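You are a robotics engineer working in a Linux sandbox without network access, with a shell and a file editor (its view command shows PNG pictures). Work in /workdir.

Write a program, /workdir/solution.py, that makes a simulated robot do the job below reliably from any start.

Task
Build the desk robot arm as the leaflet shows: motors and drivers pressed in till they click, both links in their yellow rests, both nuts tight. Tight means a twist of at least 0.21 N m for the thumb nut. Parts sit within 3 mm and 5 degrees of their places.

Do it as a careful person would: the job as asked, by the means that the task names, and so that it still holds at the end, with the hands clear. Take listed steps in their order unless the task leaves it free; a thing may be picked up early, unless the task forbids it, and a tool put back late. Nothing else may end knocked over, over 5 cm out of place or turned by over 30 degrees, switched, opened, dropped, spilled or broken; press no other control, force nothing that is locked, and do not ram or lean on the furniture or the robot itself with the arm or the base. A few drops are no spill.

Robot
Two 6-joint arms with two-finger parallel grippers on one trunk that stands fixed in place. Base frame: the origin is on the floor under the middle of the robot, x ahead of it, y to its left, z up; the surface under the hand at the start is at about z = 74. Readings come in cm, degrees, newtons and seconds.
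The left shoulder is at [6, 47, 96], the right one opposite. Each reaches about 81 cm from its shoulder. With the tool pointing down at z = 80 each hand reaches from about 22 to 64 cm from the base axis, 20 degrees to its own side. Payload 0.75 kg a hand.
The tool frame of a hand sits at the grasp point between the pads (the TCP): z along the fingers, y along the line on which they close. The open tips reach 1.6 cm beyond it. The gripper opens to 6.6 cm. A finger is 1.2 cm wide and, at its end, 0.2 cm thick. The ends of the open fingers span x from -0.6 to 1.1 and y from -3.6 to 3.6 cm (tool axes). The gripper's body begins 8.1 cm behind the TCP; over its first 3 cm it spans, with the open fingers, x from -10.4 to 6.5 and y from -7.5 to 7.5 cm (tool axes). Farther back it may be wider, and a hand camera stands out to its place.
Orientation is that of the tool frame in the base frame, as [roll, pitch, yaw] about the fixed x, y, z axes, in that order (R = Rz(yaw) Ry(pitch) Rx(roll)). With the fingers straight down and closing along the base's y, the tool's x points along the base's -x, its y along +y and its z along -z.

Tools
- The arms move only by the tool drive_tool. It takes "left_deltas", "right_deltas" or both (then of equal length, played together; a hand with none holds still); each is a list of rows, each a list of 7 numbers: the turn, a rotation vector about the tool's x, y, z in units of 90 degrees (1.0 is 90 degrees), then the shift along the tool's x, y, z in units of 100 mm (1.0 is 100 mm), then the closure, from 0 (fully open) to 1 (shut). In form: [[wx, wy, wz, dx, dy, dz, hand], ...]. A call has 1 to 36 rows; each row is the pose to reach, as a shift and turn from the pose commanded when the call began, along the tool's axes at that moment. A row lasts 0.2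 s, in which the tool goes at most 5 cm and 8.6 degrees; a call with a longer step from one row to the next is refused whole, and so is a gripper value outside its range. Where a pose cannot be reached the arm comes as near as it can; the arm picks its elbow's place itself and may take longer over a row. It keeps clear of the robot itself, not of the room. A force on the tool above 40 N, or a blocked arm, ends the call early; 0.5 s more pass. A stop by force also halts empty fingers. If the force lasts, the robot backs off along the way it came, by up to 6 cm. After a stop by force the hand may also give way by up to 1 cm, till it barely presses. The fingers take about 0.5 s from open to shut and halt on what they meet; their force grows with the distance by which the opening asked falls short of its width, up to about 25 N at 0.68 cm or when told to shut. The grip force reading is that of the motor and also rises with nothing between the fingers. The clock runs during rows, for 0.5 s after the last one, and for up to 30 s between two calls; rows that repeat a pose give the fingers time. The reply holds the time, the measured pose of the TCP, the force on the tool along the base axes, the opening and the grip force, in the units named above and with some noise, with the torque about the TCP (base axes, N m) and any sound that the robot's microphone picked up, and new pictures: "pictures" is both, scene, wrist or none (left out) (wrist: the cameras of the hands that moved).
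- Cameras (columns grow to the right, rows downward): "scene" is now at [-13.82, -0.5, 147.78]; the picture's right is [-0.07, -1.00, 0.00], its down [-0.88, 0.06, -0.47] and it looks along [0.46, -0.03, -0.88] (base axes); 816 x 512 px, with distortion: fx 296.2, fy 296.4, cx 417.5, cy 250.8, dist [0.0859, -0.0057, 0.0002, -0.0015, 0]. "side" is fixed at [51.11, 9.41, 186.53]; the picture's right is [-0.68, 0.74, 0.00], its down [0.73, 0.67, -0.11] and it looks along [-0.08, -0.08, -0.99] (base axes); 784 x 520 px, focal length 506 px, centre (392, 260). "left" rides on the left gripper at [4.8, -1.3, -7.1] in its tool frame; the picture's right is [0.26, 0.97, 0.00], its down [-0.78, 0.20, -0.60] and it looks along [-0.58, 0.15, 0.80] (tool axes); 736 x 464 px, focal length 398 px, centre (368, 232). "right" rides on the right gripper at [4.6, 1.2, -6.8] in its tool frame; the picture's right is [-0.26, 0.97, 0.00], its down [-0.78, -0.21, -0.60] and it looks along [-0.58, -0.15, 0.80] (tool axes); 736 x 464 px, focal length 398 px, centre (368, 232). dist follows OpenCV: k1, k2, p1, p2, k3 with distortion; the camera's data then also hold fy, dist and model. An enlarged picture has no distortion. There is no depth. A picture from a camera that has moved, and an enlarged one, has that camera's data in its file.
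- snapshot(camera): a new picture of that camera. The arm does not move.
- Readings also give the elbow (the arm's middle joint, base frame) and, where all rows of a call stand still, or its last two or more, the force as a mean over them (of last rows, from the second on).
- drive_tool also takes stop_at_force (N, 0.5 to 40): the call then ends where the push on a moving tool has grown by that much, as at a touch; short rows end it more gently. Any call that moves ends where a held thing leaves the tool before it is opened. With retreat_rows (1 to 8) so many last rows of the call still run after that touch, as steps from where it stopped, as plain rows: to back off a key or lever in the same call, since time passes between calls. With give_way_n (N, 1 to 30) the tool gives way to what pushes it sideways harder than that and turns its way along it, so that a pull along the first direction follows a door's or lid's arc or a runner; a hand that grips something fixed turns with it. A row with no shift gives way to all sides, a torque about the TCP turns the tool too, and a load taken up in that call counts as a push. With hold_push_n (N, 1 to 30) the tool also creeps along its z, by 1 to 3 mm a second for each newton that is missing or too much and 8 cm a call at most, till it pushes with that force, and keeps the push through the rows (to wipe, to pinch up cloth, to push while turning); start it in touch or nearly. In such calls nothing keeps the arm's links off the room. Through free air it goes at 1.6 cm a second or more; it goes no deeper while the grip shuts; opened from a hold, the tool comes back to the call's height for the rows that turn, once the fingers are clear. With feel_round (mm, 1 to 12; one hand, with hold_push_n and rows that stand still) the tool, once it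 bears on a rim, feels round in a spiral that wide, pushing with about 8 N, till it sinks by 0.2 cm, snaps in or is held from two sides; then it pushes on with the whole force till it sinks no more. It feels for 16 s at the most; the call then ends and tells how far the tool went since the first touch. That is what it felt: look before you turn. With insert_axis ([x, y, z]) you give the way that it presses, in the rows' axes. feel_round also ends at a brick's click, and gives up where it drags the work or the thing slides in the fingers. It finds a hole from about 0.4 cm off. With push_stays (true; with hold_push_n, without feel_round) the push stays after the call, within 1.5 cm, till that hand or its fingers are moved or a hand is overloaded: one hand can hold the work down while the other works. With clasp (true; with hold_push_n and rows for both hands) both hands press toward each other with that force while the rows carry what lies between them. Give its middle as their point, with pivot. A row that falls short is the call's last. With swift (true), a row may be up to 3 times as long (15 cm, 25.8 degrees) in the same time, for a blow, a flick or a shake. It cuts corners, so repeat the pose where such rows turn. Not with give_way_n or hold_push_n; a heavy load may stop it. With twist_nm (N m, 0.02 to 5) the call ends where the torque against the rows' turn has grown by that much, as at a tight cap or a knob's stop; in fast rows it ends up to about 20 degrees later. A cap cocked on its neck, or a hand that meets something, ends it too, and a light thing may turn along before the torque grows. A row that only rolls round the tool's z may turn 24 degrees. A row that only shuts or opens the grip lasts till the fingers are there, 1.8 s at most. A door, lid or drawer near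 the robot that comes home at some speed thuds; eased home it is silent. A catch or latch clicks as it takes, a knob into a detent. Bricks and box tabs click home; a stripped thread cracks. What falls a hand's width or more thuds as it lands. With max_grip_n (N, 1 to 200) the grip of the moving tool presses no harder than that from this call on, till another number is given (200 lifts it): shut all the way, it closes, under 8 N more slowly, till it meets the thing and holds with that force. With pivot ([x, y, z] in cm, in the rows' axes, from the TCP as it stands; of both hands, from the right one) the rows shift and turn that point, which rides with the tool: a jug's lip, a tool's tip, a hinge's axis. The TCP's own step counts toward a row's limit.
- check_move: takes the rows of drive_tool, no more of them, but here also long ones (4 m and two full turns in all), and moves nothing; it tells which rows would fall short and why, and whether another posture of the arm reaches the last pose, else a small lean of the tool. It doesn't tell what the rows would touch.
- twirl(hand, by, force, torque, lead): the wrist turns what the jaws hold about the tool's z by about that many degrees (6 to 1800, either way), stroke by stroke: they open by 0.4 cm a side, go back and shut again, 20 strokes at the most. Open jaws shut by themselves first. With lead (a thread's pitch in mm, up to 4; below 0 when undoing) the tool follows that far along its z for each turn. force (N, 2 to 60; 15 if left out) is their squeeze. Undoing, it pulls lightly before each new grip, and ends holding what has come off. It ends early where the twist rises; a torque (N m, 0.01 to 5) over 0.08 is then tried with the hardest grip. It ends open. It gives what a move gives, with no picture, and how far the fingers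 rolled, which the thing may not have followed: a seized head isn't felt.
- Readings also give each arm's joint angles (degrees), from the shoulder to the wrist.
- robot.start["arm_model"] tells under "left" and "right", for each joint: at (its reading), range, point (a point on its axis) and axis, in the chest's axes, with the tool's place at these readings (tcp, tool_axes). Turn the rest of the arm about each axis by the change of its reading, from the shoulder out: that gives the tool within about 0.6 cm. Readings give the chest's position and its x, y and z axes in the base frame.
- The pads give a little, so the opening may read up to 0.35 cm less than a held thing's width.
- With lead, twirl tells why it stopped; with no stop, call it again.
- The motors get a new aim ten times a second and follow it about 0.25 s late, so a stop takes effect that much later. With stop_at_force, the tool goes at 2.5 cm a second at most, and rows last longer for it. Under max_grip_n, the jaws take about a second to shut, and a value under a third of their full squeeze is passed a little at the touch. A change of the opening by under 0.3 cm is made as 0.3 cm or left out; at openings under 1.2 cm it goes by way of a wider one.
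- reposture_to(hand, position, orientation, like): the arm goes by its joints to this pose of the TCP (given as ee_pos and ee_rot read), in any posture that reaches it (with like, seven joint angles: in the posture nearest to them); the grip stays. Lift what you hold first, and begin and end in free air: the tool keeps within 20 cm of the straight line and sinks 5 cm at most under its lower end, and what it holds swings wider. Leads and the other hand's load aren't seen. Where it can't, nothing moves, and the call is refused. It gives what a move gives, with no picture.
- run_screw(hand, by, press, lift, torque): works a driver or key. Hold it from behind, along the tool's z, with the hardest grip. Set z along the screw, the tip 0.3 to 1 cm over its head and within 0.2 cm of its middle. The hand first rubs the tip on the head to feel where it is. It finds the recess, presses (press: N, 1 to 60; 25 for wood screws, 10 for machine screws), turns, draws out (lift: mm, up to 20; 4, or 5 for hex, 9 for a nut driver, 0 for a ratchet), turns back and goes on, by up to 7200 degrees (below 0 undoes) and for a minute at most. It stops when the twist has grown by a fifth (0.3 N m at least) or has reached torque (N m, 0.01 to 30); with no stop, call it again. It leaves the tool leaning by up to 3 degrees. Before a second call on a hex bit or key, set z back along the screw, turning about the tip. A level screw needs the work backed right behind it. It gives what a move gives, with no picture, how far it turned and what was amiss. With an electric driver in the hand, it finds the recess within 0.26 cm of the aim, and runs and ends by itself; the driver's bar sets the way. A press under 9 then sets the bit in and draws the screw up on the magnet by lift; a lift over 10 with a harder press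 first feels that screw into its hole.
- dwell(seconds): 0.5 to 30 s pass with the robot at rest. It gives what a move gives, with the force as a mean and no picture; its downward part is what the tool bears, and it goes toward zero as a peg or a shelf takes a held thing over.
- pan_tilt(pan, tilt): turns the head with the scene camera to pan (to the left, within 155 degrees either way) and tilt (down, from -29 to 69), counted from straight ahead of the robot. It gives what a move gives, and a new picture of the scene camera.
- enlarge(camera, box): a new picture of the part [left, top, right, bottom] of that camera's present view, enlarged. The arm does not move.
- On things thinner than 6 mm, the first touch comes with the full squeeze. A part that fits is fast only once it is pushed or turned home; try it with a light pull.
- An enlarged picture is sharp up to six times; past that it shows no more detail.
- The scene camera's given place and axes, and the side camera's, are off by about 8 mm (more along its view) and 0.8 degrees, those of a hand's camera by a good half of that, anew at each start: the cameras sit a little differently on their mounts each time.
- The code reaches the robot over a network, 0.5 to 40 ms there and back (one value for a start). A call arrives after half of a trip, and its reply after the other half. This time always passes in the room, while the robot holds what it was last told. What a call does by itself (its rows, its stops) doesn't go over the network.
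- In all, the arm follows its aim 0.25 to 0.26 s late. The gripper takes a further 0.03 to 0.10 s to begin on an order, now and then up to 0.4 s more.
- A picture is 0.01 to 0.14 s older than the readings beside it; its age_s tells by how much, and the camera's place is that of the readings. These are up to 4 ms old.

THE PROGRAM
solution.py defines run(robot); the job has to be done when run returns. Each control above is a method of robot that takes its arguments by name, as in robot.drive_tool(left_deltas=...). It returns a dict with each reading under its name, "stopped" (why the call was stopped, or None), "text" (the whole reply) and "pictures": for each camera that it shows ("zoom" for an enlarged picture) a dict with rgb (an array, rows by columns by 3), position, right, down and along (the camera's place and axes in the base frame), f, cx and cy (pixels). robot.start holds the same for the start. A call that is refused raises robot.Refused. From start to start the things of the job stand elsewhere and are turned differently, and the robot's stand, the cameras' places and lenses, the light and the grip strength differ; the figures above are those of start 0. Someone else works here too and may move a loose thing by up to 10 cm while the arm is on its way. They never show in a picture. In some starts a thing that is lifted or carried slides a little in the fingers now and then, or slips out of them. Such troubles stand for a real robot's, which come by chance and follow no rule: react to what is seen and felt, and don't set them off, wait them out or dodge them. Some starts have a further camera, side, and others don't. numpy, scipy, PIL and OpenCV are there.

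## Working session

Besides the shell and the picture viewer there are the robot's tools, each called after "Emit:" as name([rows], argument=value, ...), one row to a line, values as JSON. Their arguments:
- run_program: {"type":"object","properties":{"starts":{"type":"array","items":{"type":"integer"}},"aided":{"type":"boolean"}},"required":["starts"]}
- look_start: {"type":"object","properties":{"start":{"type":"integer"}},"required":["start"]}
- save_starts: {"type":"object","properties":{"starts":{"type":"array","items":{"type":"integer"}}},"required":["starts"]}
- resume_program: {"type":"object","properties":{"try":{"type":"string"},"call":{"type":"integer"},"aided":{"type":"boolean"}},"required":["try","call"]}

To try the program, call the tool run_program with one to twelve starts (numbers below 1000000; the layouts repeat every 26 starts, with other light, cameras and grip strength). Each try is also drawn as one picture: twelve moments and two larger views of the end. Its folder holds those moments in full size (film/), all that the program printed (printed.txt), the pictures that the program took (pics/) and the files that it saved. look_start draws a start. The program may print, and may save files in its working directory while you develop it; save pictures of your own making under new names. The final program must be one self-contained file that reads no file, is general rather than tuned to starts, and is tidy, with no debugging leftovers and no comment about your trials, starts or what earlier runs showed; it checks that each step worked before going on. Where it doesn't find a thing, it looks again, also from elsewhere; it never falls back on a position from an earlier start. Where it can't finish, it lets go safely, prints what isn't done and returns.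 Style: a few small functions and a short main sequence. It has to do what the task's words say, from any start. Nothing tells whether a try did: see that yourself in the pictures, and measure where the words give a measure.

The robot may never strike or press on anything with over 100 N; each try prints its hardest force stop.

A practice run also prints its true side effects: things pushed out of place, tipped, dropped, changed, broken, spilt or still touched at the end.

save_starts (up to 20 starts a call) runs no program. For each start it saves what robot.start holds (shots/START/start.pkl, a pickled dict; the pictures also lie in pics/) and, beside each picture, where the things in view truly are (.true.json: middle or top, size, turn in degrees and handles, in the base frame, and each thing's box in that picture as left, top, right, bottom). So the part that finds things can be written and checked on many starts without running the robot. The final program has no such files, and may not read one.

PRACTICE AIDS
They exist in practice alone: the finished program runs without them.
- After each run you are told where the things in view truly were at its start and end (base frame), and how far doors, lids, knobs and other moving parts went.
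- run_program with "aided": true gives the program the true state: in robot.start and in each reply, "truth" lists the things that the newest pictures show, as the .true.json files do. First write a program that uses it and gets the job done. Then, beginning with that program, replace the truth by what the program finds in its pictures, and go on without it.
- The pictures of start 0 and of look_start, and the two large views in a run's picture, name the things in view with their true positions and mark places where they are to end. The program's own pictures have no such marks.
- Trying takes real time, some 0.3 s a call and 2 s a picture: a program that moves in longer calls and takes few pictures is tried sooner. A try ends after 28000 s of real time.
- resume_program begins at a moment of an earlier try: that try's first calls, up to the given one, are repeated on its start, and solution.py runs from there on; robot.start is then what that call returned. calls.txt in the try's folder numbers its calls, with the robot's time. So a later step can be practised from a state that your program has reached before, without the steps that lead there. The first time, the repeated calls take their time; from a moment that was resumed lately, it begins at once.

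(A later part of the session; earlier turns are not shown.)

```bash
cd /workdir; cat src/j_build.py
```

```text
# ---------------------------------------------------------------- putting parts in

# Where to aim, try after try, in steps of 0.9 mm: along the camera's view, in which it judges least well, and across it.
HOPS = ((0, 0), (0, 0), (1, 0), (-1, 0), (0, 1), (0, -1), (0, 0), (2, 0), (-2, 0), (1, 1), (-1, -1), (1, -1), (-1, 1))


def offset(arm, T):
    """Where the held part is, counted from T."""
    return (arm.tool @ arm.load.pose)[:3, 3] - T[:3, 3]


def hold_over(arm, T, height, pace=0.7, **options):
    arm.move(pose(UP * height) @ T @ inv(arm.load.pose), pace, **options)


def land(arm, T, entry):
    """Steer the held part softly down past the height of its seat's entry. Whether it has gone in."""
    hold_over(arm, T, entry + 1.0)
    hold_over(arm, T, entry + 0.6)
    arm.lead_through([np.r_[0, arm.PLAY[1], 0, arm.lead[3:]]])
    aim = offset(arm, T)[2]
    for tried in range(16):
        held, (*aside, height) = arm.tool @ arm.load.pose, offset(arm, T)
        note("    land", aim - entry, offset(arm, T) - UP * entry, arm.reply[arm.side + "_wrist_force"][2])  # DBG
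        if height < entry - 0.27 or height > aim + (0.25 if arm.reply[arm.side + "_wrist_force"][2] > 6 else 0.55):
            break
        aim = aim - 0.2 if np.hypot(*aside) < 0.05 + 0.012 * tried or aim < entry + 0.1 else max(aim - 0.15, entry + 0.2)
        arm.nudge(held[:3, 3], [*(-0.6 * np.array(aside)), min(aim - height, 0)], wrap(yaw_of(T) - yaw_of(held)))
    return offset(arm, T)[2] < entry - 0.2 and np.linalg.norm(offset(arm, T)[:2]) < 0.4


def thread(arm, T):
    """Slide the held part down to T, jiggling it where it catches. Whether it got there."""
    aim, jiggles = offset(arm, T)[2], 0
    for _ in range(36):
        height = offset(arm, T)[2]
        if height < 0.25:
            return True
        if height > aim + 0.5:
            if jiggles == 3:
                break
            arm.press(10, 4, 4)
            arm.press(3)
            note("    jiggled", offset(arm, T), wrap(yaw_of(T) - yaw_of(arm.tool @ arm.load.pose)))  # DBG
            aim = offset(arm, T)[2]
            jiggles = jiggles + 1 if aim < height - 0.1 else 3
        aim = aim - 0.45
        hold_over(arm, T, aim, 0.4, touching=True)
        note("    low", aim, offset(arm, T), arm.reply[arm.side + "_wrist_force"])  # DBG
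    return offset(arm, T)[2] < 0.45


def mesh(arm, T):
    """The large gear's hexagon cannot be seen: try it tooth by tooth. Whether it went down."""
    for turned in (0, 15, 30, -15) * 2:
        if offset(arm, T)[2] < 1:
            arm.press(0)
            hold_over(arm, pose(offset(arm, T) * [1, 1, 0]) @ T, 1.4, touching=True)
        T = pose(T[:3, 3], yaw_of(T) + turned)
        hold_over(arm, T, 1.4, touching=True)
        if thread(arm, T):
            return True
        T = T @ pose(yaw=-turned)
    return False


def press_home(arm, clicks):
    for force in (14, 22, 30, 35) if clicks else (12, 20):
        if not (clicks and arm.clicked):
            arm.press(force)
            note("    pressed", force, arm.tool[2, 3], arm.reply[arm.side + "_wrist_force"], heard(arm))  # DBG
    arm.press(4)


def regrip(arm, grip, place, back):
    """Open, turn the wrist back, line the hand up with the nut at this place and close again."""
    arm.grip(grip.width + 1.0)
    for parts in (2, 1):
        arm.roll((max(arm.joints[5] - back, -150) - arm.joints[5]) / parts)
    grasp = grasp_of(grip, 0)
    arm.settle(pose(place, yaw_of(arm.tool @ inv(grasp))) @ grasp, 0.25)
    arm.grip(0)
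    return abs(arm.opening - grip.width + 0.1) < 0.35


def screw(arm, T):
    """Run the nut down its post in strokes of the wrist and tighten it in several grips. Whether it is tight."""
    load, arm.load, seated, tight = arm.load, None, False, 0
    for stroke in range(20):
        if stroke and not regrip(arm, load.grip, T[:3, 3] + UP * max(0.9 - 0.13 * stroke, 0), 20 if seated else 290):
            continue
        if not seated:
            arm.press(7)
        for parts in (2, 1):
            if not seated:
                arm.roll((135 - arm.joints[5]) / parts, twist_nm=0.15)
                seated = bool(arm.reply["stopped"])
        note("    stroke", arm.joints[5], (arm.tool @ load.pose)[:3, 3] - T[:3, 3], arm.opening, seated)  # DBG
        if seated:
            twists = [arm.roll(2) for _ in range(7)]
            note("    twists", twists)  # DBG
            twist_nm = sorted(twists)[-2]
            seated, tight = twist_nm > 0.16, tight + (twist_nm > 0.25) + (twist_nm > 0.33)
        arm.press(2)
        if tight >= 3:
            break
    arm.load = load
    return tight > 0


def in_place(T, seat):
    error = inv(seat) @ T
    note("  PLACE", error[:3, 3], lean_of(error))  # DBG
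    return np.linalg.norm(error[:2, 3]) < 0.6 and abs(error[2, 3]) < 0.3 and lean_of(error) < 5


def put_in(bench, name, arm, T):
    """One try at putting the held part in at T. Whether it is home."""
    step, arm.clicked = STEPS[name], False
    if not land(arm, T, step.entry):
        return False
    if step.kind is NUT:
        if not screw(arm, T):
            print(f"Not done: the {name} does not feel tight.")
        return True
    if step.entry > 1 and not (mesh if step.kind is LARGE_GEAR else thread)(arm, T):
        return False
    clicks = step.kind in (DRIVER, TALL_MOTOR, SHORT_MOTOR)
    press_home(arm, clicks)
    note("  KIN", offset(arm, T))  # DBG
    seat = bench.sight(sight_load(arm), step.parent) @ step.seat
    placed = in_place(arm.tool @ arm.load.pose, seat)
    return arm.clicked if clicks else placed


def check_part(bench, name, arm):
    """Look whether the part has stayed in its seat."""
    view = arm.look()
    with suppress(Mishap):
        bench.sight(view)
    T = bench.base @ bench.built[name]
    fit = refine([view], bench.assembly(name), T, (0.15, 0.15, 0.2, 1.5, 1.5, 3), reaches=(8, 6, 4, 3, 2, 2))
    note("  CHECK", name, fit.share, fit.count, untwist(inv(T) @ fit.pose) * [1, 1, 1, 57, 57, 57]); keep(view, bench.assembly(name), fit.pose)  # DBG
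    if fit.share < 0.25:
        del bench.built[name]
        raise Mishap(f"the {name} has not stayed in its seat")


def insert(bench, name, hold):
    """Bring the held part over its seat, line it up by sight and put it in."""
    arm, step = hold.arm, STEPS[name]
    alike, T = level(inv(bench.seat(name)) @ hold.pose, 0), hold.pose
    travel(arm, bench.terrain(), pose(UP * (step.entry + 1.3)) @ T @ inv(arm.load.pose))
    for hop in HOPS:
        T = bench.sight(sight_load(arm), step.parent) @ step.seat @ alike
        swung = lean_of(grasp_of(hold.grip, hold.lean) @ arm.load.pose)
        if swung > (28 if step.kind is ROD else 14) or swung > 5 and arm.leeway(pose(UP * step.entry) @ T @ inv(arm.load.pose)) < 6:
            break
        ahead = unit((arm.tool @ arm.mount)[:3, 2] * [1, 1, 0])
        note("  HOP", name, arm.side, hold.lean, hop, arm.joints[2])  # DBG
        if put_in(bench, name, arm, pose(0.09 * (hop[0] * ahead + hop[1] * np.cross(UP, ahead))) @ T):
            let_go(arm)
            bench.built[name] = bench.built.get(step.parent, np.eye(4)) @ step.seat
            return check_part(bench, name, arm)
        probe(bench, arm, name)  # DBG
        arm.press(0)
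        hold_over(arm, T, step.entry + 1.3, touching=True)
    bench.failed.append((name, arm, hold.lean))
    raise Mishap(f"the {name} does not go in")


# ---------------------------------------------------------------- the job

def ways_to_give(bench, name, leans=None):
    """The best holds for putting a part in. Fine steering wants an upright hand, a well bent elbow and much of the base in view."""
    step, terrain, shape = STEPS[name], bench.terrain(), Shape().join(bench.assembly(), bench.base)
    marks = shape.edges[~shape.hides(apply(bench.seat(name), UP * (step.entry + 11)), shape.edges[:, :3]), :3]
    leans = leans or ((0,) if step.kind is NUT else step.kind.leans)
    kind = step.kind._replace(grips=[grip for grip in step.kind.grips if grip.fine], leans=leans)

    def rated(hold):
        tool = pose(UP * step.entry) @ hold.pose @ grasp_of(hold.grip, hold.lean)
        x, y, z = apply(inv(pose(1.3 * UP) @ tool @ hold.arm.mount), marks).T
        shown, elbow = np.sum((abs(x) < 0.9 * z) & (abs(y + 0.28 * z) < 0.28 * z)), hold.arm.inverse(tool)[2]
        awkward = 2 * max(abs(hold.lean) - 16, 0) + max(40 - elbow, 0) * 0.8 + max(150 - shown, 0) / 10
        return hold._replace(cost=hold.cost + awkward + 15 * bench.failed.count((name, hold.arm, hold.lean)))

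    return cheapest(rated(hold) for arm in bench.arms
                    for hold in holds(terrain, arm, kind, bench.seat(name), 1.0, step.entry + 1.3, 30 * (step.kind is LARGE_GEAR)))


def move_block(bench, onward=None):
    """Set the block with the rod aside, away from all other things, and remember the way back."""
    if not bench.lying(BLOCK):
        raise Mishap("the block is not to be seen")
    block = bench.lying(BLOCK)[0]
    swept = np.vstack([ring(r, TABLE + 1, 12, thing.pose[:2, 3]) for thing in bench.things for r in (4, 9)])
    cost, first, second = plan_shift(bench, block, onward, swept)
    if not first:
        raise Mishap("there is no way to move the block")
    bench.block_back = bench.block_back or first
    shift(bench, block, first, second)
    bench.survey()


def put_block_back(bench):
    bench.look_around(BLOCK)
    for block in bench.lying(BLOCK):
        home = bench.block_back
        takes = ways_to_take(bench.terrain(), [home.arm], block)
        cost, first, second = pair(takes, cheapest([home]))
        if not first:
            raise Mishap("there is no way to put the block back")
        shift(bench, block, first, second)


def plan_fetch(bench, things, gives, bearable):
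    """The best next move: its cost and two holds, the thing, and whether it is the last move or one to a handier spot."""
    terrain, kind = bench.terrain(), things[0].kind
    plans = [(*pair(ways_to_take(terrain, bench.arms, thing, among=gives), gives), thing, True) for thing in things]
    giver = min(gives.values(), key=lambda hold: hold.cost).arm
    anyhow = cheapest(Hold(0, giver, grip, lean, None) for grip in kind.grips for lean in kind.leans)
    if kind is not ROD and all(plan[0] > bearable for plan in plans):
        plans += [(*plan_shift(bench, thing, gives), thing, False) for thing in things]
    if kind is not ROD and not any(plan[1] for plan in plans):
        plans += [(*plan_shift(bench, thing, anyhow), thing, False) for thing in things if not ways_to_take(terrain, [giver], thing)]
    return min(plans, key=lambda plan: plan[0])


def fetch(bench, kind, ways, deliver):
    """Take a thing of this kind, by way of handier spots if need be, in one of the ways in which it can be delivered."""
    for moves in range(7):
        things, gives = [thing for thing in bench.things if thing.kind is kind], ways()
        if not things or not gives:
            break
        for excess in (15, np.inf):
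            least = min(hold.cost for hold in gives.values())
            good = {key: hold for key, hold in gives.items() if hold.cost < least + excess}
            _, first, second, thing, last = plan_fetch(bench, things, good, 1000 if moves else 24)
            if first:
                break
        if first and last:
            return carry(bench, thing, first, lambda: deliver(second))
        if first:
            shift(bench, thing, first, second)
        elif kind is ROD:
            move_block(bench, gives)
        elif not any(clear_away(bench, apply(thing.pose, outposts(kind.shape)), gap, thing) for gap in (1.5, 4)):
            if bench.block_back:
                break
            move_block(bench)
    raise Mishap(f"there is no way to fetch the {kind.name}")


def insert_fallen_rod(bench, kind):
    """The rod cannot be stood up on the table, so it goes in as it is picked up: held aslant."""
    gives = {hold.arm: hold for hold in ways_to_give(bench, "rod", [SWINGS[-90] - kind.fall.angle]).values()}

    def deliver(hold):
        hold.arm.load = Load(ROD, ROD.grips[0], hold.arm.load.pose @ resting(kind.fall) @ pose(yaw=180))
        insert(bench, "rod", gives[hold.arm])

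    fetch(bench, kind, lambda: cheapest(Hold(0, arm, kind.grips[1], SWINGS[-90], None) for arm in gives), deliver)


def build_on(bench, name):
    """Find a part for this step, stand it up if it has fallen, and put it in its seat."""
    kind = STEPS[name].kind
    for _ in range(4):
        bench.look_around(kind)
        states = [thing.kind for thing in bench.lying(kind)]
        if not states:
            bench.doubtful.add(kind.name)
            raise Mishap(f"the {name} is not to be seen")
        if kind in states:
            return fetch(bench, kind, lambda: ways_to_give(bench, name), lambda hold: insert(bench, name, hold))
        if kind is ROD:
            return insert_fallen_rod(bench, states[0])
        turns = cheapest(Hold(0, arm, grip, SWINGS[grip.swing], None) for arm in bench.arms for grip in states[0].grips if grip.swing)
        fetch(bench, states[0], lambda: turns, lambda hold: stand_up(bench, hold))
    raise Mishap(f"the {name} does not stand up")


def get_ready(bench):
    bench.survey()
    calibrate(bench, FAR_VIEWS)


def free_hands(bench):
    for arm in bench.arms:
        arm.load = None
        if arm.closure == 1:
            arm.press(0)
            arm.grip(arm.opening + 1.5)
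            arm.move(arm.tool @ BACK, 1.2, touching=True)


def persist(bench, work, *arguments):
    """Do the work; after a mishap, free the hands, look at everything anew and try again."""
    for attempt in range(7):
        try:
            if attempt:
                free_hands(bench)
                bench.survey()
            return work(bench, *arguments)
        except (Mishap, bench.robot.Refused) as mishap:
            print("Trying again:", mishap)
    raise Mishap("too many tries")


def run(robot):
    bench = Bench(robot)
    try:
        persist(bench, get_ready)
        persist(bench, draw_near)
        persist(bench, calibrate, NEAR_VIEWS)
        for name in STEPS:
            persist(bench, build_on, name)
        if bench.block_back:
            persist(bench, put_block_back)
    except Mishap:
        print("Not done:", ", ".join(name for name in STEPS if name not in bench.built) or "putting the block back")
    with suppress(Mishap, robot.Refused):
        free_hands(bench)
        bench.park(*bench.arms)
```

```bash
cd /workdir; for d in runs/035_*; do echo $d $(tail -1 $d/calls.txt | cut -c1-80); done; cat exp/common.py exp/main.py; cat src/h_bench.py src/i_hands.py
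```

```text
runs/035_start130 1169 1515.7 s drive_tool
runs/035_start131 1624 2134.2 s drive_tool
runs/035_start132 1118 1497.3 s drive_tool
runs/035_start133 1218 1574.3 s drive_tool
runs/035_start134 1225 1659.0 s drive_tool
runs/035_start138 1360 1803.6 s drive_tool
runs/035_start142 1886 2406.0 s drive_tool
runs/035_start150 1593 2083.4 s drive_tool
runs/035_start151 301 420.5 s enlarge
runs/035_start152 1404 1911.8 s drive_tool
runs/035_start154 1555 1909.0 s drive_tool
runs/035_start155 1350 1686.7 s drive_tool
import pickle, time, signal, os
def watchdog(seconds):
    def ring_(*a): raise SystemExit('WATCHDOG')
    signal.signal(signal.SIGALRM, ring_); signal.alarm(seconds)
watchdog(5400)
np.set_printoptions(precision=2, suppress=True, linewidth=200)
LOG = dict(calls=0, t=0, n=0)
def note(*a):
    with open('log.txt', 'a') as f:
        print('%d %.0f' % (LOG['calls'], LOG['t']), *('%.2f' % v if isinstance(v, float) else v for v in a), file=f)
def heard(arm):
    return '|'.join(l for l in arm.reply['text'].split('\n') if l.strip() and not l.startswith(('left_', 'right_', 't:', 'chest', 'head ', 'truth', 'stops so', 'stopped in')) and 'joints allow' not in l)[:400]
def keep(view, shape, T):
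    LOG['n'] += 1
    I = cv2.resize(np.clip(view.rgb, 0, 255).astype(np.uint8), None, fx=1.5, fy=1.5, interpolation=cv2.INTER_CUBIC)
    for p in view.outline(shape, T)[1]: cv2.circle(I, (int(p[0] * 1.5), int(p[1] * 1.5)), 1, (0, 255, 255), -1)
    cv2.imwrite('v%04d.jpg' % LOG['calls'], I[::-1, ::-1, ::-1])
class Spy:
    def __init__(s, robot): s.r = robot; s.start = robot.start; s.Refused = robot.Refused
    def __getattr__(s, name):
        def call(**k):
            out = getattr(s.r, name)(**k); LOG['calls'] += 1; LOG['t'] = out.get('t', LOG['t'])
            if out.get('stopped'): note('   STOP', name, out['stopped'].split(';')[0][:200])
            for l in out.get('text', '').split('\n'):
                if l.startswith('heard') or 'out of reach' in l: note('   !!', l[:200])
            return out
        return call
KINDS = {k.name: k for k in SEARCH_ORDER + (ROD, BLOCK, LEAFLET)} | dict(enumerate(FALLEN))
def save_state(bench, tag):
    r = bench.robot.dwell(seconds=0.5)
    S = dict(calls=LOG['calls'], base=bench.base, eye=bench.eye, table=bench.table, built=bench.built,
             loose=[(FALLEN.index(k) if k.fall else k.name, T) for k, T in bench.things], bases=bench.bases,
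             sightings=[(s.arm.side, s.joints, s.round, tuple(s.fit)) for s in bench.sightings],
             block_back=bench.block_back and (bench.block_back.arm.side, bench.block_back.lean, bench.block_back.pose),
             arms=[{k: v for k, v in vars(a).items() if k not in ('robot', 'reply')} for a in bench.arms])
    pickle.dump(S, open('state_%s.pkl' % tag.replace(' ', '_'), 'wb')); note('=====', tag, 'cpu', time.process_time())
def find_state(robot):
    import glob
    best = []
    for p in sorted(p for p in glob.glob('/workdir/runs/*/state_*.pkl') if p.split('/')[3] > '026'):
        S = pickle.load(open(p, 'rb')); err = 0
        for d in S['arms']:
            a = Arm.__new__(Arm); a.clicked = False; vars(a).update(d); a.read(robot.start); err += abs(a.joints - d['joints']).sum()
        best.append((round(err, 1), -len(best), p))
    print('resume', min(best))
    return min(best)[2]
def load_state(robot, path):
    S = pickle.load(open(path, 'rb')); bench = Bench.__new__(Bench); LOG['calls'] = S['calls']
    bench.robot = robot; bench.arms = []; bench.doubtful = set(); bench.failed = []
    for k in ('base', 'eye', 'table', 'built', 'bases'): setattr(bench, k, S[k])
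    bench.things = [Thing(KINDS[n], T) for n, T in S['loose']]
    for d in S['arms']:
        a = Arm.__new__(Arm); a.clicked = False; vars(a).update(d); a.robot = robot; a.read(robot.start); bench.arms.append(a)
    A = {a.side: a for a in bench.arms}; b = S['block_back']
    bench.sightings = [Sighting(A[s], j, r, Fit(*f)) for s, j, r, f in S['sightings']]
    bench.block_back = b and Hold(0, A[b[0]], BLOCK.grips[0], b[1], b[2])
    return bench
def probe(bench, arm, name):
    old = arm.load, bench.base; k = offset(arm, bench.seat(name)); seat = bench.seat(name)
    try: seat = bench.sight(sight_load(arm), STEPS[name].parent) @ STEPS[name].seat
    except Mishap: pass
    note('  PROBE', name, arm.side, 'kin', k, 'seen', offset(arm, seat), 'tilt', lean_of(arm.tool @ arm.load.pose), 'ahead', (arm.tool @ arm.mount)[:2, 2])
    arm.load, bench.base = old
LAST = '@LAST@'
def run(robot):
    robot = Spy(robot)
    try:
        if robot.start['t'] > 1:
            bench = load_state(robot, find_state(robot))
        else:
            bench = Bench(robot); persist(bench, get_ready); save_state(bench, 'ready')
            pickle.dump(dict(base=bench.base, table=bench.table, loose=[(k.name, T) for k, T in bench.things]), open('layout.pkl', 'wb'))
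        if len(bench.bases) < 2:
            persist(bench, draw_near); save_state(bench, 'near'); persist(bench, calibrate, NEAR_VIEWS)
        for name in STEPS:
            if name in bench.built: continue
            save_state(bench, name)
            persist(bench, build_on, name)
            if name == LAST: break
        else:
            save_state(bench, 'end')
            if bench.block_back: persist(bench, put_block_back)
    except Mishap as trouble:
        print("Stopped:", trouble); note('Stopped', trouble)
    with suppress(Mishap, robot.Refused):
        free_hands(bench)
        bench.park(*bench.arms)
    print('built', len(bench.built), 'cpu %.0f' % time.process_time())
# ---------------------------------------------------------------- what the robot knows

Load = namedtuple("Load", "kind grip pose")
SEARCH_ORDER = (UPPER_LINK, FOREARM, BUSH, CUP, NUT, DRIVER, SMALL_GEAR, LARGE_GEAR, TALL_MOTOR, SHORT_MOTOR, BEARING)


class Bench:
    """The arms, the base with the parts built onto it (in its own frame), and the other things on the table."""

    def __init__(self, robot):
        self.robot = robot
        self.arms = [Arm(robot, side) for side in ("left", "right")]
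        self.base = self.eye = self.table = self.block_back = None
        self.built, self.things, self.bases, self.sightings = {}, [], [], []
        self.doubtful, self.failed = set(), []

    def seat(self, name):
        step = STEPS[name]
        return self.base @ self.built.get(step.parent, np.eye(4)) @ step.seat

    def lying(self, kind):
        return [thing for thing in self.things if thing.kind.name == kind.name]

    def assembly(self, root="base"):
        """The shape of all that is built, in the frame of root. Only root and what rides on it keep their edges."""
        back, riders = inv(self.built.get(root, np.eye(4))), {root}
        shape = Shape().join(BASE.shape, back, root == "base")
        for name, T in self.built.items():
            riders |= {name} if STEPS[name].parent in riders else set()
            shape.join(STEPS[name].kind.shape, back @ T, name in riders)
        return shape

    def terrain(self, without=()):
        shape = Shape().join(slab(18.5, 130, 9.5), pose((9.25, 0, TABLE)))
        if self.base is not None:
            shape.join(self.assembly(), self.base, edges=False)
        for kind, T in self.things:
            if kind not in without:
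                shape.join(kind.shape, T, edges=False)
        return Terrain(shape)

    def park(self, *arms):
        for arm in arms:
            side = np.sign(arm.shoulder[1])
            goal = upright((30, 52 * side, 104), 12 * side)
            if arm.miss(goal) > 5:
                travel(arm, self.terrain(), goal)

    def clear_for(self, arm):
        self.park(*(other for other in self.arms if other is not arm))

    def survey(self, trusted=False):
        """Find everything with the head camera. Where the base's pose is trusted, it corrects that camera's."""
        self.park(*self.arms)
        view = overview(self.robot)
        view.camera = view.camera if self.eye is None else self.eye
        colours, outline = read_table(view)
        seen = search(view, colours, outline, BASE._replace(shape=self.assembly()), [] if self.base is None else [self.base])
        if seen is None:
            raise Mishap("the base is not to be seen")
        self.base = self.base if trusted else view.lowered(seen)
        view.camera = self.base @ inv(seen) @ view.camera
        self.eye = view.camera if trusted else self.eye
        self.table, self.things = on_table(view, outline)[:, :2].astype(np.float32), []
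        self.find_missing(view, colours, outline)

    def missing(self, kind):
        wanted = [LEAFLET, BLOCK] + [step.kind for name, step in STEPS.items() if name not in self.built]
        return sum(other is kind for other in wanted) - len(self.lying(kind))

    def add(self, view, thing):
        self.things.append(thing)
        view.cover(thing.kind.shape, thing.pose, 3)

    def find_missing(self, view, colours, outline):
        """Find in this view what is not yet known. Kinds of which one may have fallen get a close look."""
        view.cover(self.assembly(), self.base, 3)
        for kind, T in self.things:
            view.cover(kind.shape, T, 3)
        doubtful = [kind for kind in (*SEARCH_ORDER, ROD) if kind.name in self.doubtful and any(state.fall for state in attitudes(kind))]
        for kind in (LEAFLET, BLOCK, *SEARCH_ORDER):
            for _ in range(self.missing(kind) * (kind not in doubtful)):
                T = search(view, colours, outline, kind)
                if T is not None:
                    self.add(view, Thing(kind, T))
                    if kind is BLOCK and self.missing(ROD):
                        self.add(view, Thing(ROD, T @ pose(0.4 * UP)))
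        for kind in doubtful:
            self.look_closely(kind, patches(view, colours, outline, kind))
        note("survey", self.base[:2, 3], yaw_of(self.base), [k.name for k in SEARCH_ORDER + (LEAFLET, BLOCK) if self.missing(k)])  # DBG

    def look_closely(self, kind, spots):
        for spot in spots:
            if self.missing(kind) or any(thing.kind is ROD for thing in self.lying(kind)):
                arm = min(self.arms, key=lambda arm: np.linalg.norm(spot - arm.shoulder))
                self.clear_for(arm)
                arm.grip(6.6)
                travel(arm, self.terrain(), viewpoint(arm, spot, 0, 0, 21))
                thing = identify(arm.look(), kind, spot)
                if thing and all(np.linalg.norm(thing.pose[:3, 3] - other.pose[:3, 3]) > 1.5 for other in self.lying(kind)):
                    self.things = [other for other in self.things if not other.kind is kind is ROD] + [thing]
        if not self.missing(kind) and not any(thing.kind.fall for thing in self.lying(kind)):
            self.doubtful.discard(kind.name)

    def look_around(self, kind):
        """Search for a thing that the head does not see, with the hands' cameras and from several sides."""
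        for (spot, roll), arm in product((((60, 33), -35), ((55, 12), 0), ((45, 40), 50)), self.arms[::-1]):
            if not self.lying(kind):
                side = np.sign(arm.shoulder[1])
                self.clear_for(arm)
                travel(arm, self.terrain(), viewpoint(arm, np.array([spot[0], spot[1] * side, TABLE]), roll * side, 0, 32))
                view = arm.look()
                self.find_missing(view, *read_table(view))

    def sight(self, view, part="base"):
        """Correct the base's pose from a hand's view. Gives the pose in which that view shows a part on it."""
        shape = self.assembly()
        guesses = self.base, view.lowered(slide(view, shape, self.base, 24)[1])
        fit = max((refine([view], shape, level(T), (0.5, 0.5, 0.02, 0.1, 0.1, 2), reaches=(5, 3, 2, 2)) for T in guesses),
                  key=lambda fit: fit.share)
        note("  base", fit.share, fit.count, untwist(inv(level(self.base)) @ fit.pose)[:3])  # DBG
        if fit.share < 0.3 and fit.count > 80:
            raise Mishap("the base is not where it was")
        self.base = fit.pose if fit.share > 0.3 else self.base
        if part == "base":
            return self.base
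        fit = refine([view], self.assembly(part), self.base @ self.built[part], (0.05, 0.05, 0.02, 0.1, 0.1, 0.5), reaches=(5, 3, 2, 2))
        note("  part", part, fit.share, fit.count, untwist(inv(self.base @ self.built[part]) @ fit.pose) * [1, 1, 1, 57, 57, 57])  # DBG
        return fit.pose if fit.share > 0.35 else self.base @ self.built[part]
# ---------------------------------------------------------------- taking and setting down

def take(bench, thing, hold):
    """Look at the thing on the way in, grip it and lift it clear. Gives the pose in which it stood."""
    arm, kind, grasp, T = hold.arm, thing.kind, grasp_of(hold.grip, hold.lean), hold.pose
    note("take", kind.name, arm.side, hold.lean, T[:2, 3])  # DBG
    shape = KNOB if kind is ROD else kind.shape
    bench.clear_for(arm)
    arm.grip(hold.grip.width + 2.2)
    travel(arm, bench.terrain(), T @ grasp @ BACK)
    for reach, onward in ((40, pose((0, 0, -2))), (16, np.eye(4))):
        view = arm.look()
        fit = refine([view], shape, slide(view, shape, T, reach)[1], lying_spread(kind), level(T, hold.pose[2, 3]))
        note("  seen", fit.share, fit.count, untwist(inv(T) @ fit.pose) * [1, 1, 1, 57, 57, 57]); keep(view, kind.shape, fit.pose)  # DBG
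        if fit.share < 0.45:
            raise Mishap(f"the {kind.name} is not where it was")
        T = level(fit.pose, fit.pose[2, 3])
        arm.move(T @ grasp @ onward, 1.0)
    arm.settle(T @ grasp)
    arm.grip(0)
    if abs(arm.opening - hold.grip.width + 0.1) > 0.5:
        raise Mishap(f"the fingers did not close on the {kind.name} as they should")
    held = inv(arm.tool) @ T
    arm.load = Load(kind, hold.grip, pose(-Y * (held @ hold.grip.frame)[1, 3]) @ held)
    bench.things = [other for other in bench.things if other is not thing and not (kind is BLOCK and other.kind is ROD)]
    arm.move(pose(UP * clearing(kind)) @ arm.tool, 0.8)
    return T


def clearing(kind):
    """How far a thing has to rise to be free of what it stands in."""
    return 3.6 if kind is ROD else 1.2


def sight_load(arm):
    """Find how the held thing sits in the fingers. The view comes back with that thing covered."""
    kind, grip, held = arm.load
    view, shape = arm.look(), Shape().join(kind.shape, inv(grip.frame))
    guess = arm.tool @ held @ grip.frame
    starts = [slide(view, shape, guess @ pose(axes=turn(Y, tilt)), 30)[1]
              for tilt in (-30, -21, -14, -9, -6, -4, -2, 0, 2, 4, 6, 9, 14, 21, 30)]
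    fit = max((refine([view], shape, T, (0.3, 0.05, 0.2, 0.7, 10, 2), guess, (6, 4, 3, 2, 2)) for T in [guess] + starts),
              key=lambda fit: fit.share * np.sqrt(fit.count) / (1 + np.linalg.norm(untwist(inv(guess) @ fit.pose) * np.repeat([0.3, 1], 3))))
    note("  load", fit.share, fit.count, untwist(inv(guess) @ fit.pose) * [1, 1, 1, 57, 57, 57]); keep(view, shape, fit.pose)  # DBG
    if fit.share > 0.4:
        arm.load = Load(kind, grip, inv(arm.tool) @ fit.pose @ inv(grip.frame))
    view.cover(kind.shape, arm.tool @ arm.load.pose)
    return view


def let_go(arm):
    """Ease off, open the fingers and back away. Gives the pose in which the thing was left."""
    arm.press(4)
    load, arm.load = arm.load, None
    T = arm.tool @ load.pose
    arm.grip(load.grip.width + 1.0)
    arm.move(arm.tool @ pose((0, 0, -2)), 0.7)
    arm.move(arm.tool @ pose((0, 0, -3)))
    return T


def set_down(bench, arm, T):
    kind = arm.load.kind
    travel(arm, bench.terrain(), pose(UP * (clearing(kind) + 0.3)) @ T @ inv(arm.load.pose))
    sight_load(arm)
    for hop in HOPS * (kind is ROD):
        if land(arm, pose(0.09 * np.r_[hop, 0]) @ T, 2.55):
            break
    arm.move(pose(-0.15 * UP) @ T @ inv(arm.load.pose), 0.5, touching=True)
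    bench.things.append(Thing(kind, level(let_go(arm), T[2, 3])))


def crowds(points, shape, T, gap):
    """Whether one of the points comes within gap of the shape."""
    local = apply(inv(T), points)
    return any(((local @ faces[:, :3].T + faces[:, 3]).max(1) < gap).any() for faces in shape.faces)


def free_poses(bench, terrain, kind, spot, swept):
    """The poses, about this spot, in which the thing would lie on the table well away from all else."""
    points = outposts(kind.shape, 30)
    middle = (points.min(0) + points.max(0)) / 2 * [1, 1, 0]
    for yaw in np.arange(0, kind.period, 30):
        T = pose(spot, yaw) @ pose(-middle)
        around = apply(T, points + unit((points - middle) * [1, 1, 0])) * [1, 1, 0] + (TABLE + 1.5) * UP
        inside = min(cv2.pointPolygonTest(bench.table, tuple(map(float, p[:2])), True) for p in around[::4])
        if inside > 2 and terrain.gaps(around).min() > 0 and not crowds(swept, kind.shape, T, 3):
            yield T


def ways_to_take(terrain, arms, thing, least=0, among=None):
    """The best holds on a thing; if asked, only those whose arm, grip and lean are among the given ones."""
    kinds = [(arm, thing.kind) for arm in arms] if among is None else [
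        (hold.arm, thing.kind._replace(grips=[hold.grip], leans=[hold.lean])) for hold in among.values()]
    return cheapest(hold for arm, kind in kinds for hold in holds(terrain, arm, kind, thing.pose, 2.2, clearing(thing.kind), 0, least))


def plan_shift(bench, thing, onward=None, swept=np.zeros((0, 3))):
    """The cost and the two holds for moving the thing to a free spot: off the swept points, and handy for an onward hold."""
    terrain, best, tried = bench.terrain(without=[ROD] * (thing.kind is BLOCK)), (np.inf, None, None), 0
    takes = ways_to_take(terrain, bench.arms, thing)
    takers, givers = ({hold.arm for hold in options.values()} for options in (takes, onward or takes))

    def remoteness(spot):
        return sum(max(min(np.linalg.norm((spot - arm.shoulder)[:2]) for arm in arms) - near, 0)
                   for arms, near in ((takers, 62 if thing.kind is BLOCK else 52), (givers, 52))) + 0.1 * np.linalg.norm(spot - thing.pose[:3, 3])

    for spot in sorted(np.mgrid[27:63:3, -57:58:3, TABLE:TABLE + 1].reshape(3, -1).T, key=remoteness) if takes else ():
        for T in free_poses(bench, terrain, thing.kind, spot, swept):
            laid = Thing(thing.kind, T)
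            again = ways_to_take(terrain, givers, Thing(ROD, T @ pose(0.4 * UP)) if thing.kind is BLOCK and onward else laid, 4, onward)
            cost, first, second = pair(takes, ways_to_take(terrain, takers, laid, 2, takes) if again else {})
            cost += pair(again, onward or again)[0] + 0.05 * np.linalg.norm(spot - thing.pose[:3, 3])
            best = min(best, (cost, first, second), key=lambda found: found[0])
            tried += min(30 / thing.kind.period, 1)
        if tried > (12 if best[1] else 80):
            break
    return best


def carry(bench, thing, hold, deliver):
    """Take the thing and deliver it. If that fails with the thing still in hand, it goes back where it was."""
    arm, T = hold.arm, hold.pose
    try:
        T = take(bench, thing, hold)
        deliver()
    except Mishap:
        bench.doubtful.add(thing.kind.name)
        if arm.load and arm.opening > arm.load.grip.width - 0.7:
            set_down(bench, arm, T)
        raise


def shift(bench, thing, first, second):
    note("shift to", second.pose[:2, 3])  # DBG
    carry(bench, thing, first, lambda: set_down(bench, first.arm, second.pose))


def clear_away(bench, swept, gap, spared=None):
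    """Move one of the loose parts that come within gap of these points to a free spot. Whether there was one to move."""
    for thing in bench.things:
        if thing is not spared and thing.kind in SEARCH_ORDER + FALLEN and crowds(swept, thing.kind.shape, thing.pose, gap):
            _, first, second = plan_shift(bench, thing, swept=swept)
            if first:
                shift(bench, thing, first, second)
                return True
    return False


def stand_up(bench, hold):
    """Turn the fallen part that is in the hand upright, a quarter turn at a time, on the spot."""
    arm, (kind, grip, held) = hold.arm, hold.arm.load
    T, swing = level(arm.tool @ held), np.linspace(0, grip.swing, 7)
    for angle in range(kind.fall.angle - 90, -45, -90):
        fall = kind.fall._replace(angle=angle)
        placed = T @ resting(fall) @ inv(resting(kind.fall))
        arm.move(pose(UP * 1.5) @ arm.tool, 1.2)
        arm.move(pose(UP * 1.5) @ placed @ inv(arm.load.pose))
        arm.move(pose(-0.15 * UP) @ placed @ inv(arm.load.pose), 0.5, touching=True)
        note("  turned", angle, untwist(inv(placed) @ arm.tool @ arm.load.pose) * [1, 1, 1, 57, 57, 57])  # DBG
        if angle > 45:
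            arm.load, grip = None, grip._replace(frame=level(grip.frame, grip_height(fall)))
            arm.grip(grip.width + 0.8)
            arm.follow([T @ grasp_of(grip, hold.lean + part) for part in swing[::-1]])
            arm.settle(T @ grasp_of(grip, hold.lean))
            arm.grip(0)
            arm.load = Load(kind, kind.grips[2 + (grip.swing < 0)], inv(arm.tool) @ placed)
    let_go(arm)
    bench.doubtful.add(kind.name)
    bench.survey()


# ---------------------------------------------------------------- drawing the base within reach

def drag_hold(bench, terrain, arm, handle, path):
    """The hold on a handle of the base that gets farthest along the path: how far, the grip, and the tool's pose on the base."""
    options = []
    for hold in holds(terrain, arm, handle[0], bench.base @ handle[1], 2.0):
        grasp = inv(bench.base) @ hold.pose @ grasp_of(hold.grip, hold.lean)
        reach = next((i for i, T in enumerate(path) if arm.leeway(T @ grasp) < 0), len(path))
        options.append((hold.cost + 2 * hold.grip.width - reach, reach, arm, hold.grip, grasp))
    return min(options, key=lambda option: option[0], default=(0, 0))[1:]


def plan_drag(bench, goal):
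    """The base's path and the holds for it: one for each arm, or at first one alone on the end that is out of reach."""
    terrain, path = bench.terrain(without=SEARCH_ORDER + FALLEN), bench.arms[0].line(bench.base, goal, 0.5)
    handles = sorted(HANDLES, key=lambda handle: -(bench.base @ handle[1])[1, 3])
    team = [drag_hold(bench, terrain, arm, handle, path) for arm, handle in zip(bench.arms, handles)]
    weak = int(team[1][0] < team[0][0])
    if team[weak][0] < min(4, len(path)):
        path = path[:16]
        team = [drag_hold(bench, terrain, bench.arms[1 - weak], handles[weak], path)]
    if team[0][0] == 0:
        raise Mishap("the base is out of reach")
    return path[:min(member[0] for member in team)], [member[1:] for member in team]


def swept_points(bench, path, team):
    points = np.vstack([np.mgrid[-15:15.1:1.5, -7:7.1:1.4, 1:2].reshape(3, -1).T]
                       + [apply(grasp @ back, hand_points(6)[0][::2]) for _, _, grasp in team for back in (np.eye(4), BACK)])
    return np.vstack([apply(T, points) for T in [bench.base, *path[::-3]]])


def drag(bench, path, team):
    for arm, grip, grasp in team:
        arm.grip(grip.width + 2.0)
        travel(arm, bench.terrain(), bench.base @ grasp @ BACK)
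        with suppress(Mishap):
            bench.sight(arm.look())
        arm.move(bench.base @ grasp, 1.2)
        arm.settle(bench.base @ grasp)
        arm.grip(0)
        if arm.opening < 0.5:
            raise Mishap("the fingers did not close on the base")
    arms = [member[0] for member in team]
    for first in range(0, len(path), 16):
        plans = [arm.rows([pose(-0.2 * UP) @ T @ grasp for T in path[first:first + 16]]) for arm, _, grasp in team]
        n = max(len(rows) for rows, _ in plans)
        deltas = {arm.side + "_deltas": rows + rows[-1:] * (n - len(rows)) for arm, (rows, _) in zip(arms, plans)}
        reply = bench.robot.drive_tool(**deltas, pictures="none")
        for arm, (_, aim) in zip(arms, plans):
            arm.read(reply)
            arm.slack, arm.lead = np.zeros((2, 6)) if reply["stopped"] else (arm.slack, aim - arm.joints)
        note("  drag", [(reply[a.side + "_wrist_force"], a.opening) for a in arms], reply["stopped"])  # DBG
        if reply["stopped"]:
            break
    arm, _, grasp = max(team, key=lambda member: member[0].opening - member[1].width)
    bench.base = level(arm.tool @ inv(grasp))
    for arm in arms:
        arm.press(0)
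    for arm, grip, _ in team:
        arm.grip(grip.width + 2.0)
        arm.move(arm.tool @ BACK, 1.2)


def draw_near(bench):
    """Clear the way and draw the base to where both arms can work on it from above."""
    way = np.sign(yaw_of(bench.base))
    for _ in range(24):
        goal = pose((max(36, bench.table[:, 0].min() + 8.5), -7 - 5 * way, TABLE), 90 * way)
        if np.linalg.norm(bench.base[:2, 3] - goal[:2, 3]) < 2 and abs(yaw_of(inv(goal) @ bench.base)) < 8:
            return
        path, team = plan_drag(bench, goal)
        swept = swept_points(bench, bench.arms[0].line(bench.base, goal, 0.5), team)
        if not clear_away(bench, swept, 1.5):
            note("drag", len(path), [(a.side, g.width) for a, g, _ in team])  # DBG
            bench.park(*bench.arms)
            drag(bench, path, team)
            bench.survey()
    raise Mishap("the base does not come near")
```

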